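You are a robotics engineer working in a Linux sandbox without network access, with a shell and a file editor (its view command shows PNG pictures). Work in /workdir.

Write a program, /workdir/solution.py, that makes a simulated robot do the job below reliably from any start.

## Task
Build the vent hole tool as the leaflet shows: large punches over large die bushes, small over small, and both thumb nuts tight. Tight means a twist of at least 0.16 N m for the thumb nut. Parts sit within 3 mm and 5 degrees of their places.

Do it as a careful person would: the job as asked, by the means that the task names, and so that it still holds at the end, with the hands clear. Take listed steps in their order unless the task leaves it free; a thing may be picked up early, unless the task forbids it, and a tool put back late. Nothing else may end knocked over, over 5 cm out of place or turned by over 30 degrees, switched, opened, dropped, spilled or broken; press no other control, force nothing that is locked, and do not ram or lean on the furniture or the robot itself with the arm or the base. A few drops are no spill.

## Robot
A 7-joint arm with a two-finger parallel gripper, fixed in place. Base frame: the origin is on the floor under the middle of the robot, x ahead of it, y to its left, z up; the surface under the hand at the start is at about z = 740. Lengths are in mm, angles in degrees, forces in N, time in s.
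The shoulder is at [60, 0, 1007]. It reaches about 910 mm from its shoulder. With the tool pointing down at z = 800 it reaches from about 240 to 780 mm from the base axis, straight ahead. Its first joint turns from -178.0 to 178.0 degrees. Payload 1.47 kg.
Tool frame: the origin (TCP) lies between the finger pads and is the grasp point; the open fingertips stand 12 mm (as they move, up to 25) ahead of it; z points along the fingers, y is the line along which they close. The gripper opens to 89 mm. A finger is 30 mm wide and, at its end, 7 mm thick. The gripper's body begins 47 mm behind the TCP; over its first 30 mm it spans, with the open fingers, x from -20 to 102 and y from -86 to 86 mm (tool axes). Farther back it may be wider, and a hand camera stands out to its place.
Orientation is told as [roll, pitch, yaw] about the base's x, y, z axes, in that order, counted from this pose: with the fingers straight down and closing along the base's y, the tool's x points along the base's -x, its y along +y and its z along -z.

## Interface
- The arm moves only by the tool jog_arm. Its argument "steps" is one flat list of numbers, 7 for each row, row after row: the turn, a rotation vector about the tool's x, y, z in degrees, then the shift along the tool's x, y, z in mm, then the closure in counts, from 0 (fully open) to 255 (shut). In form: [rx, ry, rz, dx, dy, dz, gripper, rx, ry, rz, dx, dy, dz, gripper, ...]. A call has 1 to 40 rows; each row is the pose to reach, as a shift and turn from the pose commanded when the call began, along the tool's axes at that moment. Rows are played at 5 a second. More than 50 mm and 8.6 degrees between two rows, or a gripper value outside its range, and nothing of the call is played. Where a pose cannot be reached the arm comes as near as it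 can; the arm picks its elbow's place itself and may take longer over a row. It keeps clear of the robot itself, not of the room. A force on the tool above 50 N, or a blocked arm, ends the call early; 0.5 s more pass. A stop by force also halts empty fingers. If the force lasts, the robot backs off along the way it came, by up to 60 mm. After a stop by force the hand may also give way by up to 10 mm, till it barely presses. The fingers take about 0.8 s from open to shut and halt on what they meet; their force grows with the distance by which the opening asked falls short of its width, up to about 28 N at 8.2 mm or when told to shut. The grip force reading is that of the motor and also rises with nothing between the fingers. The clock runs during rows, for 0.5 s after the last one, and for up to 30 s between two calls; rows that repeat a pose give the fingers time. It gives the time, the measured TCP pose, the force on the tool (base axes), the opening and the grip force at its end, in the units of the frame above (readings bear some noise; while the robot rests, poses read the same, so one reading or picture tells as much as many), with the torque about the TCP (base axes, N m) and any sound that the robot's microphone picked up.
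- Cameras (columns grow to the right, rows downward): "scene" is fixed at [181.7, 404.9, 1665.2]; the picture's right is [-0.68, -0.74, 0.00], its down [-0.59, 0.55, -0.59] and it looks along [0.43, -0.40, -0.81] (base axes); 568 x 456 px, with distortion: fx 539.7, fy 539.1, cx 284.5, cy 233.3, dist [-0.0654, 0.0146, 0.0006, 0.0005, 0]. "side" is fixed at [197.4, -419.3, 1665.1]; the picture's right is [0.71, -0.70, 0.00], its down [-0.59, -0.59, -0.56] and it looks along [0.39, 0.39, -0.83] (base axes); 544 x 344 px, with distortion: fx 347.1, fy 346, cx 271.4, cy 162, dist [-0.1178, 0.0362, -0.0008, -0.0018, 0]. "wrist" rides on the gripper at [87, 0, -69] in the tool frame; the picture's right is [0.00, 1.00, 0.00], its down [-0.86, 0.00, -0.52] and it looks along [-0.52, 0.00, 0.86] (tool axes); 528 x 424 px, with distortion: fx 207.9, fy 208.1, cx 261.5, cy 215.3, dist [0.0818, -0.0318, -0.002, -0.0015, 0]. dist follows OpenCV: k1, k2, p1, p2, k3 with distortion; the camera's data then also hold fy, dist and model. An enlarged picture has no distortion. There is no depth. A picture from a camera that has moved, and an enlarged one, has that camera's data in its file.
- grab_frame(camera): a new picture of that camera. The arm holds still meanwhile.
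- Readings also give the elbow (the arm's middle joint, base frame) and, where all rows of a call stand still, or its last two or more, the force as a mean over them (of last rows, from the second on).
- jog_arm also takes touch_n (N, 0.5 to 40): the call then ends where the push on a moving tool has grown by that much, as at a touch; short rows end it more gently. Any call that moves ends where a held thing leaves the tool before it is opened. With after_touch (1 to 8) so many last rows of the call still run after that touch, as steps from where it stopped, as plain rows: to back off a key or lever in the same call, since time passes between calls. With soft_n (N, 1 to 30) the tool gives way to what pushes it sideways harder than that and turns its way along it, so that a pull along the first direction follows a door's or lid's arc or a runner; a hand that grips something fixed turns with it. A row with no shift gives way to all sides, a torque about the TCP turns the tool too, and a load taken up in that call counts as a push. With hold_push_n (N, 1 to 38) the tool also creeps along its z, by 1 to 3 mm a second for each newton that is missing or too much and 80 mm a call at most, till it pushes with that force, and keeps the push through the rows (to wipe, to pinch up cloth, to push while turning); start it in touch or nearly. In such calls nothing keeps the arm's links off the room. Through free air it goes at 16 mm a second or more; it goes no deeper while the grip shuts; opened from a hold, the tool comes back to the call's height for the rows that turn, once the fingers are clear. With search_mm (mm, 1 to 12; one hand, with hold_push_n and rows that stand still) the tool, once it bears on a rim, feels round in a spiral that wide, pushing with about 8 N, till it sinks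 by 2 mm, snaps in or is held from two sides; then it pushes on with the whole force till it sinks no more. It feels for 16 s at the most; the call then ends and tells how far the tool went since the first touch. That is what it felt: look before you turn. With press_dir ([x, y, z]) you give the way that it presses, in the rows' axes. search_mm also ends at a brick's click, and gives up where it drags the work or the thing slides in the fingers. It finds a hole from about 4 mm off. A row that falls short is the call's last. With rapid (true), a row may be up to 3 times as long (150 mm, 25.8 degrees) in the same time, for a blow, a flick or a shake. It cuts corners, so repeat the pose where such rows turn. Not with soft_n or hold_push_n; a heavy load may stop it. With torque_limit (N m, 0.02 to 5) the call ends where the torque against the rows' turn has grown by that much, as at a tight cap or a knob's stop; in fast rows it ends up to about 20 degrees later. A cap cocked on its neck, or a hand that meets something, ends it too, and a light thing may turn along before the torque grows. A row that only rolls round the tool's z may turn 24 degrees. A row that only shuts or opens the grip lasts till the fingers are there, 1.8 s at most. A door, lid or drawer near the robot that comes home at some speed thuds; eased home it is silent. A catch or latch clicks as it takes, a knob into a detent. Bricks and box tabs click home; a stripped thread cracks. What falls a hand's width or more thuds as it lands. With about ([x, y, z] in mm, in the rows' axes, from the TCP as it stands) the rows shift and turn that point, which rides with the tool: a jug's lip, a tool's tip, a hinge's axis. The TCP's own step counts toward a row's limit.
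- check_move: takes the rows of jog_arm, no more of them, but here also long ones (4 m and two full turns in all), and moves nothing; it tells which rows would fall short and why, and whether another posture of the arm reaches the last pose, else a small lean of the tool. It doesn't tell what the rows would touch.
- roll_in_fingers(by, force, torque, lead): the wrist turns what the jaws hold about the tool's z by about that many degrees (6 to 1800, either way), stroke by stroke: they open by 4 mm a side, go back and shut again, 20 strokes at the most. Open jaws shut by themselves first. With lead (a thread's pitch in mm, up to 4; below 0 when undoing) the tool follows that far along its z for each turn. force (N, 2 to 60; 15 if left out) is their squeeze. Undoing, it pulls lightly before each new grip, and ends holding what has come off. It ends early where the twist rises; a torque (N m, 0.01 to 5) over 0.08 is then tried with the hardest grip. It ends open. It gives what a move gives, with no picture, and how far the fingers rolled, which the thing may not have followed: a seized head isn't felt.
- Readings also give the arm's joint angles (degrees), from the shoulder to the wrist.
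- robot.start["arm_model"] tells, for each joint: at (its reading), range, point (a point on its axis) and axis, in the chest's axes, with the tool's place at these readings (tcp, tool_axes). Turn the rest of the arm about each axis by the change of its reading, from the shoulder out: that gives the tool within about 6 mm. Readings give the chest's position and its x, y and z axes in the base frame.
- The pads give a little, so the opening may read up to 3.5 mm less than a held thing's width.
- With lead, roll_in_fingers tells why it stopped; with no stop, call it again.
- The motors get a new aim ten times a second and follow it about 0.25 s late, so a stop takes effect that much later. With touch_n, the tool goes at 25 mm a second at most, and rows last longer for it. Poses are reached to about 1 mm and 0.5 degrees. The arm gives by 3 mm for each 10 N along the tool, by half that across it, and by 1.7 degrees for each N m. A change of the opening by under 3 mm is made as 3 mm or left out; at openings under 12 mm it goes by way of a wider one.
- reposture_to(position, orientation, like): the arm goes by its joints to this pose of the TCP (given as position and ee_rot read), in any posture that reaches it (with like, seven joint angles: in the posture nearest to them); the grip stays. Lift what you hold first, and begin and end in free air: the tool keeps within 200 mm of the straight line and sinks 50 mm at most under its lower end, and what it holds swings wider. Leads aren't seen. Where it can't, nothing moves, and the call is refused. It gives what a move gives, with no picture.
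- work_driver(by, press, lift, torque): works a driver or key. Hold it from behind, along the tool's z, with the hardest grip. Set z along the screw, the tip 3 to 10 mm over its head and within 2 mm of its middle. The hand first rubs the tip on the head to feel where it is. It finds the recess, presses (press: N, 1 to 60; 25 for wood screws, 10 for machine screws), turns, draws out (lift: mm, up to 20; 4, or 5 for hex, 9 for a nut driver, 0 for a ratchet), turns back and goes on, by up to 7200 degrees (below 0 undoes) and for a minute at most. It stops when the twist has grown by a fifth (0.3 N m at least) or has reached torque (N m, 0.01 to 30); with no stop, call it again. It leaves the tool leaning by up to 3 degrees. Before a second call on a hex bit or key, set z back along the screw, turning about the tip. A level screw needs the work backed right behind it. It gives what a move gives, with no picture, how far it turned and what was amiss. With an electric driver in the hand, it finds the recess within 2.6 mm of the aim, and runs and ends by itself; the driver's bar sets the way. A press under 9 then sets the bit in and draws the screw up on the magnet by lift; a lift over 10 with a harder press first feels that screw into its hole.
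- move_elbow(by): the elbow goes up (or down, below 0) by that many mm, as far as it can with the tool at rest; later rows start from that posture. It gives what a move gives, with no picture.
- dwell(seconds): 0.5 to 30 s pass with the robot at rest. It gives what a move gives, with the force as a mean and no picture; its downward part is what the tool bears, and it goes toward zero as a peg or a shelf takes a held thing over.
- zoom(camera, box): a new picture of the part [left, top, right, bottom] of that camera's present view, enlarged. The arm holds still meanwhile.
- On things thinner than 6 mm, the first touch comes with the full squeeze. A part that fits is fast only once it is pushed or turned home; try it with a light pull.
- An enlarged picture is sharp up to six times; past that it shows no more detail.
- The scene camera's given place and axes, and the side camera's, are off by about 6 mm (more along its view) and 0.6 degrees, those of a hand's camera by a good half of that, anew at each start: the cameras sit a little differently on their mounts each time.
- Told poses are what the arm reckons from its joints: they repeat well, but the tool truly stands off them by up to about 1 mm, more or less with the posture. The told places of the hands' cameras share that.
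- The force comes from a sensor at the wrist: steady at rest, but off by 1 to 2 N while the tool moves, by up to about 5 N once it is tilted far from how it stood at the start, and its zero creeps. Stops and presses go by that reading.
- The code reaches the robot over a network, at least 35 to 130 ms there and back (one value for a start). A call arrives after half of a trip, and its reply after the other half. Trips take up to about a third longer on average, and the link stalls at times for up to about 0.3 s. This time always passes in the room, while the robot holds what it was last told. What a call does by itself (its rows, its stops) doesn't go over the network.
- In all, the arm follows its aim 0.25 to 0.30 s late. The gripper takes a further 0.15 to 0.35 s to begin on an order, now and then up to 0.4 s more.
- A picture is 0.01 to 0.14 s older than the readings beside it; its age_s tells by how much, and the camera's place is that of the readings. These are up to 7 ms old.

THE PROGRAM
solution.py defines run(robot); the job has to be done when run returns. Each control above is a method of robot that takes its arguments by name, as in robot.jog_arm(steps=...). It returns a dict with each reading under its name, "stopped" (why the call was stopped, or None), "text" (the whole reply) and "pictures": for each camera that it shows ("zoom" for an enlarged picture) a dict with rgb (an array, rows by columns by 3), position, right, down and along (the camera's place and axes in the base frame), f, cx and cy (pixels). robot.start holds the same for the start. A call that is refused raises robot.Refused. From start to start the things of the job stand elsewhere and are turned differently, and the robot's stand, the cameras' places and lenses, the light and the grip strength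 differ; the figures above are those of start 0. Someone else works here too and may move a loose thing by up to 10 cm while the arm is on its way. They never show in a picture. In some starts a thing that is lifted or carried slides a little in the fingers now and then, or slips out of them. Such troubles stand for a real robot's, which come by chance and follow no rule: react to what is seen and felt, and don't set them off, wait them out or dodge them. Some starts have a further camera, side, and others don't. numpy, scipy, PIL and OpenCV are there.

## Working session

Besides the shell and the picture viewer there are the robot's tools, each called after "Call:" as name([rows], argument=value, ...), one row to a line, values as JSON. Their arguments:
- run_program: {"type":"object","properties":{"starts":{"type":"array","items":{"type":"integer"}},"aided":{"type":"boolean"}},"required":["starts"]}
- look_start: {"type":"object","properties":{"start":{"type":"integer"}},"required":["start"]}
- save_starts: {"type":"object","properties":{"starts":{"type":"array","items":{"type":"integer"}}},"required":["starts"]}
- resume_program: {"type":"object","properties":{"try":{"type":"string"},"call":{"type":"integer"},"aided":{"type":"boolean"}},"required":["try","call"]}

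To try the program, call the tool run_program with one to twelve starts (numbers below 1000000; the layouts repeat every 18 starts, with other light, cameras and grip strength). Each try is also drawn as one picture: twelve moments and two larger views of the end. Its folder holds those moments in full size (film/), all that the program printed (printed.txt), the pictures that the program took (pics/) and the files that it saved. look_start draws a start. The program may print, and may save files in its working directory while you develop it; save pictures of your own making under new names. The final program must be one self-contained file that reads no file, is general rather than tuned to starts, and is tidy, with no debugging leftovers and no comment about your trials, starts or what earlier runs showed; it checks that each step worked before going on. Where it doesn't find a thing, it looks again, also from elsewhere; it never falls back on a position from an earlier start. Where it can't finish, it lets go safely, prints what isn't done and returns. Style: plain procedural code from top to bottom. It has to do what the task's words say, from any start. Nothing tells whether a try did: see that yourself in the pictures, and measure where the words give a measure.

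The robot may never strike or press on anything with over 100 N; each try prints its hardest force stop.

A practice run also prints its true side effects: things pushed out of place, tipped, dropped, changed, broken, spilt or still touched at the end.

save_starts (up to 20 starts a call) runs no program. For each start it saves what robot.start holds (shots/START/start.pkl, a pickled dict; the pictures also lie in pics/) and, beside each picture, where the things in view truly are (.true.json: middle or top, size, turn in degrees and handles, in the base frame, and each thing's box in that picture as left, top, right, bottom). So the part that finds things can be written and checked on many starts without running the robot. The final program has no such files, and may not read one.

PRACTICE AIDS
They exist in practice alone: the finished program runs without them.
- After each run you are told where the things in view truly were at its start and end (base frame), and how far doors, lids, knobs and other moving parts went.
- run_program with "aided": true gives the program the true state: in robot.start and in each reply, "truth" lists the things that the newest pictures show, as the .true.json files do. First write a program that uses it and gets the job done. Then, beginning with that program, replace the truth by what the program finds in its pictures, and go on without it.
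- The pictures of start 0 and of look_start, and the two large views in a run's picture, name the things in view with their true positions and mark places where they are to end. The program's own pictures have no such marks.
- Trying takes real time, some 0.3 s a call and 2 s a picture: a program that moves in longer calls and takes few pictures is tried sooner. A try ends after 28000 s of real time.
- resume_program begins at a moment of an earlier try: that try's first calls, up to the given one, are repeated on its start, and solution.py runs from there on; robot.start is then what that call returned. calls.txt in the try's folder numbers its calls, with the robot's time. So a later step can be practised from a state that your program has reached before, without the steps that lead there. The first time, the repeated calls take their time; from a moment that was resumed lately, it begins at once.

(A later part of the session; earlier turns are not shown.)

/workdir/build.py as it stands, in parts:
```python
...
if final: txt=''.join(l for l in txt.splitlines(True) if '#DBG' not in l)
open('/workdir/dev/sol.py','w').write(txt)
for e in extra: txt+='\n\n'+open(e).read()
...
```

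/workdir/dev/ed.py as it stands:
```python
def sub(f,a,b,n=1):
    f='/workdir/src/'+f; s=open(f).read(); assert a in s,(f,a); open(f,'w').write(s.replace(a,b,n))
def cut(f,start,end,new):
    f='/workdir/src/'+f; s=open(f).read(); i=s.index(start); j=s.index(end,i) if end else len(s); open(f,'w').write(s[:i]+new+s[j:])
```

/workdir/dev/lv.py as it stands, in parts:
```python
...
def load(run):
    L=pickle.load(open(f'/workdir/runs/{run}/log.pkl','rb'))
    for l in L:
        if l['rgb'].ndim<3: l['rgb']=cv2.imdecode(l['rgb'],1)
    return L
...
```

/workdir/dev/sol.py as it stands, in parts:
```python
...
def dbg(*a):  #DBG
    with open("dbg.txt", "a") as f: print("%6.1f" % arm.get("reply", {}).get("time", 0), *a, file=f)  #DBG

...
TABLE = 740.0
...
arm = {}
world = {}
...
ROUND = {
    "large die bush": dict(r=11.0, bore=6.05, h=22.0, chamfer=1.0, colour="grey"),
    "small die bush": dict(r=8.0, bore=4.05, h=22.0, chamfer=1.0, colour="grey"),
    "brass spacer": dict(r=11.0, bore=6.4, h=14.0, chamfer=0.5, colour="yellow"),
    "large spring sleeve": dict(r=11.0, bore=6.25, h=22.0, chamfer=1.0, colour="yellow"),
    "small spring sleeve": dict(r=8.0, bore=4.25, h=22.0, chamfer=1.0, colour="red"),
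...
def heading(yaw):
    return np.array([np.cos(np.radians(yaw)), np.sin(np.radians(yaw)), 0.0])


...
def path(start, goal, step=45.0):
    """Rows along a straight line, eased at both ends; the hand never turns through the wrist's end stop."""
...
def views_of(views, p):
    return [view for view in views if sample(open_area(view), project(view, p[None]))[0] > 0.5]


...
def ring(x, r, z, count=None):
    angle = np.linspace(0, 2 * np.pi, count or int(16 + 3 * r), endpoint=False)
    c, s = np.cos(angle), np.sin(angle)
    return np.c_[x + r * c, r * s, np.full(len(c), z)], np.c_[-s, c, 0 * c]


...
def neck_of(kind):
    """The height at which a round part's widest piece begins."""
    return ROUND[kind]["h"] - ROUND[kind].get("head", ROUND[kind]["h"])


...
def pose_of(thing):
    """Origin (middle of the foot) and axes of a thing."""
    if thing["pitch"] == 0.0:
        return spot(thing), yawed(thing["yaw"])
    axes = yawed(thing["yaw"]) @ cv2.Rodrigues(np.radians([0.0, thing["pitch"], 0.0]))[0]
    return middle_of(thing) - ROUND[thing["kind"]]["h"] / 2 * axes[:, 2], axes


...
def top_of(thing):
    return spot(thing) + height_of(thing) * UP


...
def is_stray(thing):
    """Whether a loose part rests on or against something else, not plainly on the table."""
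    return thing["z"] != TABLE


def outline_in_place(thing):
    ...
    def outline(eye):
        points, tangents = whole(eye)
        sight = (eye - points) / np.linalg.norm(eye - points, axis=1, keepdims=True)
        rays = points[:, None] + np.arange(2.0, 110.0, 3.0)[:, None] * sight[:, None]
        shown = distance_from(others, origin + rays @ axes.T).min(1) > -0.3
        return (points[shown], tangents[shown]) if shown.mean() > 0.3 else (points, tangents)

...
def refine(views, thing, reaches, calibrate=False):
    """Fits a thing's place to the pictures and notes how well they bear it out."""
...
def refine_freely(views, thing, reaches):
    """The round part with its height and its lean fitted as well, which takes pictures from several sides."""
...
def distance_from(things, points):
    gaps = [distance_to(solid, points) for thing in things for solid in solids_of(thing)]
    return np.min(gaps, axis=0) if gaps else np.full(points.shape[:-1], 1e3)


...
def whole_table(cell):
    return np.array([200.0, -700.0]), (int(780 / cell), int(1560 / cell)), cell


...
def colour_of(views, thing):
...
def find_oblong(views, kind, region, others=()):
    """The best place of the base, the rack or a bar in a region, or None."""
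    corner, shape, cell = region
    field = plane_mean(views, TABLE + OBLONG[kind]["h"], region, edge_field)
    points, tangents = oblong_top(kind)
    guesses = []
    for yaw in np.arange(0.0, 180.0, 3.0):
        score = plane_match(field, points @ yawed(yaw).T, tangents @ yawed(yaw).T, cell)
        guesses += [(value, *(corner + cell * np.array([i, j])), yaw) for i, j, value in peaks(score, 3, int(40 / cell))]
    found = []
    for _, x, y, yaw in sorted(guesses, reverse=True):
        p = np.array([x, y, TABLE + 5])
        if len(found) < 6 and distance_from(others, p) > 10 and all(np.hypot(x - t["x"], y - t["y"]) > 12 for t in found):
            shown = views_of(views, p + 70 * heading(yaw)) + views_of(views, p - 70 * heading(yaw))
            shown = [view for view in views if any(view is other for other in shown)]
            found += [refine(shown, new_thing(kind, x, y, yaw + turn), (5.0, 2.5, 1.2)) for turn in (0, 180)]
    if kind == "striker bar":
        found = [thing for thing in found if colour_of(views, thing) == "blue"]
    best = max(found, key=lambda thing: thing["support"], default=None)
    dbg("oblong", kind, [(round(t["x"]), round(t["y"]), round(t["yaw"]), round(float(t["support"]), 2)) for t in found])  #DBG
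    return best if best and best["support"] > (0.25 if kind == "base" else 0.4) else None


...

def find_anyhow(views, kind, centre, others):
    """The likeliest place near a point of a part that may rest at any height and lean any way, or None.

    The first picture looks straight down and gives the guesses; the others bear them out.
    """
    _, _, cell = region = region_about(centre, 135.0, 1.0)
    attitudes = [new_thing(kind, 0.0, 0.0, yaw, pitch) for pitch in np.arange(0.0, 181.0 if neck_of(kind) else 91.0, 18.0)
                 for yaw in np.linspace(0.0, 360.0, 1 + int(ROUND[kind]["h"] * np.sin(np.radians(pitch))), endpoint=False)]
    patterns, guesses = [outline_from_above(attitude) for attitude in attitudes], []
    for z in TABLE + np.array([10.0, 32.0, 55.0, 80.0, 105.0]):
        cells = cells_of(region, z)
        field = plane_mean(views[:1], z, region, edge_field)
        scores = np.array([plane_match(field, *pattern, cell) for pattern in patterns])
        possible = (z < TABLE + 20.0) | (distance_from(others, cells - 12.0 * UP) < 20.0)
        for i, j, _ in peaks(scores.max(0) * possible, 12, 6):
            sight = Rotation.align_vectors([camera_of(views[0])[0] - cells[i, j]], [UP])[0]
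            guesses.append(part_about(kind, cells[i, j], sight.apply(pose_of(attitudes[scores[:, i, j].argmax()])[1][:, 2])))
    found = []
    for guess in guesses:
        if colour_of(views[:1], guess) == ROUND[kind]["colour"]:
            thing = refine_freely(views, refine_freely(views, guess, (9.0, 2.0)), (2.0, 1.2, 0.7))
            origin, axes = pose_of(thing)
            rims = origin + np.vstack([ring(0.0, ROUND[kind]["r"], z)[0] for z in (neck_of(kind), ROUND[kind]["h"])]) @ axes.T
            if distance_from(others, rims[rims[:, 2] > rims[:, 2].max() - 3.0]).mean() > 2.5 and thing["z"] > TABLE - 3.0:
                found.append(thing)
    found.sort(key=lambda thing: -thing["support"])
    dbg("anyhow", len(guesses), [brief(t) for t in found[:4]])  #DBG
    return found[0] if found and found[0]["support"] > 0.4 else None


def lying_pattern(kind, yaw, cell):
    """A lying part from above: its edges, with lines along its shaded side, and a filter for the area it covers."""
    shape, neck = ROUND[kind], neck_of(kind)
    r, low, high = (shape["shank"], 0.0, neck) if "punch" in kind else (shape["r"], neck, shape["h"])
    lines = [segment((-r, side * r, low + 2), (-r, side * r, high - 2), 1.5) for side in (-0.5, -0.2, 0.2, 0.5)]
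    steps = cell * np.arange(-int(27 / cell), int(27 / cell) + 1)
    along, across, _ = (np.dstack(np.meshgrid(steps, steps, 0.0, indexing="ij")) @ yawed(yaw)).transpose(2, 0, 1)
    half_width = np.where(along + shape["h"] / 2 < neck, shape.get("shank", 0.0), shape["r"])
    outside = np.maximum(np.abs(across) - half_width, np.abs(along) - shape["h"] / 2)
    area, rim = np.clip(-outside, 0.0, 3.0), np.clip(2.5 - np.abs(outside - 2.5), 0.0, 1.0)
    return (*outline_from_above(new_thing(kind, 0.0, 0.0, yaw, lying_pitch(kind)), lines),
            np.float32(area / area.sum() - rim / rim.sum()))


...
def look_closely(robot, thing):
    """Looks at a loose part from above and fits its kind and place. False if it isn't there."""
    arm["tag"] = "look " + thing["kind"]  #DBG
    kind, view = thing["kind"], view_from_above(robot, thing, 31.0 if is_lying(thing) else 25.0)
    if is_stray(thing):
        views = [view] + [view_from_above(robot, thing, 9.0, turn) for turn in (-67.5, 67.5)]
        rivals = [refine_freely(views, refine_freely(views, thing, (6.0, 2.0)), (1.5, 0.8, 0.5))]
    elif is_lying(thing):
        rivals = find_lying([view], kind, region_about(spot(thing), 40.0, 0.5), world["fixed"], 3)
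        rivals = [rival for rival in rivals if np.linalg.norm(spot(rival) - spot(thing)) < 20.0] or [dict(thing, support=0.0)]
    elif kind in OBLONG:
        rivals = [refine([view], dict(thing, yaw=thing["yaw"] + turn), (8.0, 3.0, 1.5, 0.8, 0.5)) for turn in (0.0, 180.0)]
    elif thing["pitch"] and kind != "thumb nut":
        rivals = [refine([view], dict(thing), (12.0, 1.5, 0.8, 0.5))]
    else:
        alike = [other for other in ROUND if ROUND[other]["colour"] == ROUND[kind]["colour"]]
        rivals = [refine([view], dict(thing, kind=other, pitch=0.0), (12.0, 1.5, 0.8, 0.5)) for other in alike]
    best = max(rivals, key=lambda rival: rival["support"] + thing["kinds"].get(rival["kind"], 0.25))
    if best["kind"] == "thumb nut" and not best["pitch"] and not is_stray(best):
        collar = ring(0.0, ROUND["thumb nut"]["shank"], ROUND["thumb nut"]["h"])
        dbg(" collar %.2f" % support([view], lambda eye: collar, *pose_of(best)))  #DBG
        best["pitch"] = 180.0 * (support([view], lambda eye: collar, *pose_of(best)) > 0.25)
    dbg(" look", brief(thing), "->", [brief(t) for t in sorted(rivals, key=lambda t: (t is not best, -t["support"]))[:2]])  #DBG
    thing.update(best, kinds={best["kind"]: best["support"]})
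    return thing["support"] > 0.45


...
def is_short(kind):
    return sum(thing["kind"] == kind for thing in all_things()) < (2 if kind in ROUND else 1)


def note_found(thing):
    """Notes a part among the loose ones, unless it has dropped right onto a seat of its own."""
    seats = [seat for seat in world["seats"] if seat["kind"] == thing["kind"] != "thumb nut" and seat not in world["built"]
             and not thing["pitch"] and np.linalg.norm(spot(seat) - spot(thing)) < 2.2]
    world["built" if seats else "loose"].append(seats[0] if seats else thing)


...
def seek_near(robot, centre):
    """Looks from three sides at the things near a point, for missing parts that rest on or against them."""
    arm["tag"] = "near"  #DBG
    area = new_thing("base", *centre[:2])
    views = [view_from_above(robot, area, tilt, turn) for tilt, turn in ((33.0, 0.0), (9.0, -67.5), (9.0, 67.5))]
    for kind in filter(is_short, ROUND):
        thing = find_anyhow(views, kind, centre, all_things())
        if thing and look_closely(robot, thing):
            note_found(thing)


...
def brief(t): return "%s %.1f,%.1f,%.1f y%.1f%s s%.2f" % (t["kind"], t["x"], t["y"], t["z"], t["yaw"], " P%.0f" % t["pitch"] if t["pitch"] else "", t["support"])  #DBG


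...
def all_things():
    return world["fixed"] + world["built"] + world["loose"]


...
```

View /workdir/pics/a.png

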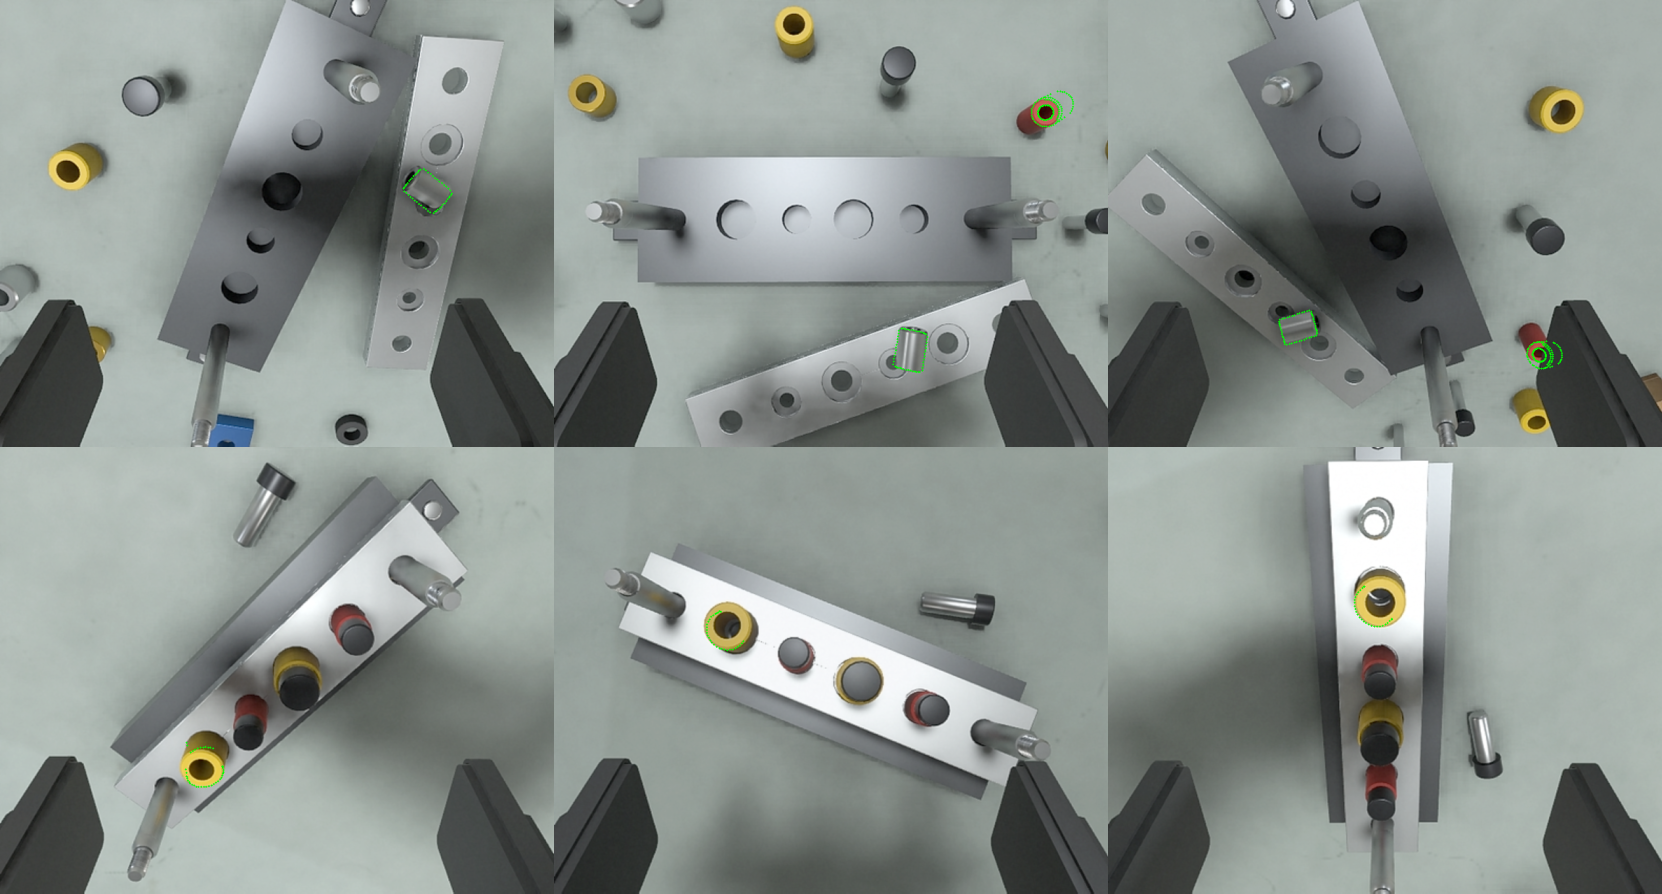

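```bash
cd /workdir/dev; cat > /tmp/e5.py <<'EOF'
import sys; sys.path.insert(0,'/workdir/dev')
from ed import *
F='40_find.py'
cut(F,'    found = []\n    for guess in guesses:','def lying_pattern(','''    fitted = [refine_freely(views, refine_freely(views, guess, (9.0, 2.0)), (2.0, 1.2, 0.7))
              for guess in guesses if colour_of(views[:1], guess) == ROUND[kind]["colour"]]
    found = []
    for thing in sorted(fitted, key=lambda thing: -thing["support"]):
        if thing["support"] > 0.35 and has_room(thing, others + found):
            found.append(thing)
    dbg("anyhow", len(guesses), [brief(t) for t in found[:4]])  #DBG
    return found


''')
sub(F,'def find_anyhow(','''def has_room(thing, others):
    """Whether a part could be there: its head isn't inside another part, and its highest edge stands clear."""
    kind, (origin, axes) = thing["kind"], pose_of(thing)
    rims = origin + np.vstack([ring(0.0, ROUND[kind]["r"], z)[0] for z in (neck_of(kind), ROUND[kind]["h"])]) @ axes.T
    return (thing["z"] > TABLE - 3.0 and distance_from([other for other in others if other["kind"] in ROUND], rims.mean(0)) > 2.5
            and distance_from(others, rims[rims[:, 2] > rims[:, 2].max() - 3.0]).mean() > 2.5)


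def find_anyhow(''')
sub(F,'The likeliest place near a point of a part that may rest at any height and lean any way, or None.','The likeliest places near a point of a part that may rest at any height and lean any way.')
sub('35_models.py','shown.mean() > 0.3 else','shown.mean() > 0.45 else')
sub('50_world.py','''        thing = find_anyhow(views, kind, centre, all_things())
        if thing and look_closely(robot, thing):
            note_found(thing)
''','''        for thing in find_anyhow(views, kind, centre, all_things())[:2]:
            if is_short(kind) and look_closely(robot, thing):
                note_found(thing)
''')
sub('50_world.py','''    return thing["support"] > 0.45
''','''    return thing["support"] > 0.45 and (not is_stray(thing) or has_room(thing, [other for other in all_things() if other is not thing]))
''')
EOF
python3 /tmp/e5.py; cd ..; python3 build.py dev/wrap.py dev/inject.py; cd dev; cat > t14.py <<'EOF'
import sol,sys,glob; from sol import *
from lv import load
from multiprocessing import Pool
sol.dbg=lambda *a:None
def one(run):
    cv2.setNumThreads(1)
    LL=load(run); L=[l for l in LL if l['tag']=='calib']; S=[l for l in LL if l['tag']=='survey'][:18]
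    arm['mount']=np.zeros(6); world.update(fixed=[],built=[])
    b=find_oblong(S,'base',whole_table(3.0))
    refine(L, b, (14.0, 6.0, 2.5), calibrate=True)
    out='%s %s |'%(run,brief(b))
    V=L+[v for v in S if any(len(views_of([v],top_of(b)+k*heading(b['yaw']))) for k in (-50,50))]
    refine(V, b, (6.0, 3.0, 1.5, 1.5, 0.8, 0.5), calibrate=True)
    return out+' %.1f %.1f %.1f y%.2f %s s%.2f|'%(b['x'],b['y'],b['z'],b['yaw'],arm['mount'],b['support'])
runs=[d.split('/')[-1] for d in sorted(glob.glob('../runs/01[35]_start*'))]
with Pool(2) as p:
    for o in p.imap(one,runs): print(o)
EOF
python3 t14.py
```

```text
013_start11 base 609.8,49.6,740.3 y89.9 s0.67 | 609.7 49.6 740.0 y89.96 [-2.39 -1.3  -1.94 -0.05 -0.28 -0.36] s0.67|
013_start12 base 559.7,-0.4,739.6 y90.2 s0.64 | 559.7 -0.4 739.7 y90.03 [-2.99  1.07  4.85 -0.07  0.    0.03] s0.65|
013_start13 base 560.2,-0.8,740.0 y90.1 s0.63 | 560.2 -0.8 740.1 y89.96 [-3.73  1.37 -3.88 -0.04  0.02 -0.2 ] s0.63|
013_start14 base 559.9,99.7,739.8 y90.1 s0.65 | 559.9 99.8 739.3 y89.96 [-1.25 -2.28  0.94 -0.12  0.21  0.01] s0.67|
013_start16 base 610.0,-0.1,739.7 y89.8 s0.64 | 610.0 -0.2 739.6 y89.97 [-2.31  3.22  3.71 -0.06 -0.03 -0.1 ] s0.64|
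013_start17 base 559.9,99.6,740.0 y90.2 s0.63 | 559.9 99.7 739.9 y89.88 [-1.02 -2.11 -0.77 -0.31 -0.25  0.06] s0.64|
013_start18 base 610.0,50.3,740.4 y90.5 s0.65 | 609.9 50.3 740.7 y90.04 [-1.58 -0.49  1.31 -0.33 -0.19  0.06] s0.64|
013_start22 base 560.1,-0.8,740.0 y89.5 s0.64 | 560.2 -0.9 740.3 y89.88 [ 4.4   3.02 -1.69  0.01  0.05 -0.03] s0.64|
013_start26 base 560.0,300.2,740.1 y89.9 s0.64 | 559.9 300.3 740.1 y89.88 [ 1.32 -2.54  4.03  0.08  0.18  0.5 ] s0.64|
013_start33 base 559.9,0.1,739.2 y89.9 s0.63 | 559.9 0.0 739.1 y90.02 [-1.08  0.3   2.68 -0.24  0.11 -0.08] s0.64|
013_start6 base 560.3,99.0,739.7 y89.8 s0.64 | 560.3 99.0 739.7 y89.91 [ 2.68  0.52 -1.58 -0.06 -0.11  0.06] s0.65|
013_start9 base 560.1,199.5,740.4 y89.8 s0.64 | 560.1 199.5 740.3 y89.96 [ 2.08 -1.18  1.16 -0.17 -0.06 -0.39] s0.65|
015_start11 base 609.9,49.6,740.4 y90.0 s0.67 | 609.8 49.6 740.2 y90.01 [-2.36 -1.31 -2.17 -0.06 -0.27 -0.37] s0.67|
015_start17 base 560.0,99.7,740.2 y90.3 s0.63 | 559.9 99.7 740.2 y89.98 [-0.96 -1.89 -1.04 -0.29 -0.28 -0.04] s0.64|
015_start19 base 560.0,-49.5,740.6 y89.7 s0.63 | 560.1 -49.6 740.6 y90.02 [-0.43 -1.02  2.96 -0.18  0.25 -0.05] s0.63|
015_start20 base 609.3,-100.3,739.6 y89.5 s0.61 | 609.3 -100.3 739.7 y89.97 [ 1.78  1.82 -1.07  0.63  0.47 -0.14] s0.60|
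015_start21 base 560.0,0.2,740.0 y89.9 s0.67 | 560.0 0.3 739.7 y89.95 [ 2.39  0.72 -0.35 -0.41  0.37  0.19] s0.67|
015_start23 base 560.7,-50.4,740.5 y89.9 s0.67 | 560.6 -50.5 740.5 y89.89 [ 1.52  2.62 -1.51 -0.3  -0.12  0.46] s0.68|
015_start25 base 610.1,49.6,739.5 y90.0 s0.65 | 610.1 49.6 739.7 y89.90 [-0.96 -1.71 -1.47 -0.07 -0.    0.34] s0.64|
015_start28 base 559.9,199.7,740.1 y89.2 s0.63 | 559.7 199.9 741.1 y89.95 [ 2.98  2.6  -2.26  0.52  0.18 -0.11] s0.57|
015_start30 base 559.9,0.2,740.4 y90.2 s0.68 | 559.8 0.2 740.5 y90.06 [-2.82 -2.03 -2.72  0.35  0.36 -0.04] s0.69|
015_start31 base 560.0,0.1,740.2 y89.4 s0.65 | 560.0 0.1 739.7 y90.01 [ 4.4  -3.98 -6.35  0.   -0.15 -0.28] s0.65|
015_start6 base 560.1,98.9,739.8 y89.8 s0.66 | 560.2 99.0 739.7 y89.81 [ 2.53  0.68 -1.76 -0.03 -0.09  0.2 ] s0.66|
015_start9 base 560.2,199.7,740.5 y89.7 s0.65 | 560.2 199.7 740.3 y89.97 [ 2.07 -1.28  0.91 -0.17 -0.05 -0.37] s0.65|
```

```bash
cd /workdir && ls && ls src dev runs && wc -l src/*.py
```

```text
build.py
dev
mont.py
pics
runs
shots
solution.py
src
src_013
src_015
start0
dev:
__pycache__
cal1.pkl
cal4.pkl
dd.py
e_drop.py
e_ins.py
e_servo.py
e_survey.py
ed.py
he0.pkl
inject.py
lg.sh
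lib0.py
lv.py
m1.py
m2.py
m3.py
m4.py
m5.py
meas.py
show.py
sol.py
t1.py
t10.py
t11.py
t12.py
t13.py
t14.py
t15.py
t16.py
t2.py
t3.py
t4.py
t5.py
t6.py
t7.py
t8.py
t9.py
v1.py
v2.py
v3.py
v4.py
v5.py
v6.py
v7.py
v8.py
v9.py
wrap.py

runs:
002_start0
003_start0
005_start0
006_start0
007_start0
007_start11
007_start15
007_start8
008_start1
008_start4
009_start1
009_start2
009_start4
010_start1
010_start10
010_start3
010_start4
010_start5
010_start7
011_start3
012_start1
013_start11
013_start12
013_start13
013_start14
013_start16
013_start17
013_start18
013_start22
013_start26
013_start33
013_start6
013_start9
014_start1
014_start10
014_start3
014_start33
014_start5
014_start7
015_start11
015_start17
015_start19
015_start20
015_start21
015_start23
015_start25
015_start28
015_start30
015_start31
015_start6
015_start9

src:
10_head.py
12_parts.py
15_shapes.py
20_motion.py
30_vision.py
35_models.py
40_find.py
50_world.py
60_hand.py
70_pick.py
80_build.py
   28 src/10_head.py
   47 src/12_parts.py
   20 src/15_shapes.py
  176 src/20_motion.py
  212 src/30_vision.py
  255 src/35_models.py
  221 src/40_find.py
  195 src/50_world.py
   92 src/60_hand.py
  359 src/70_pick.py
  211 src/80_build.py
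 1816 total
```

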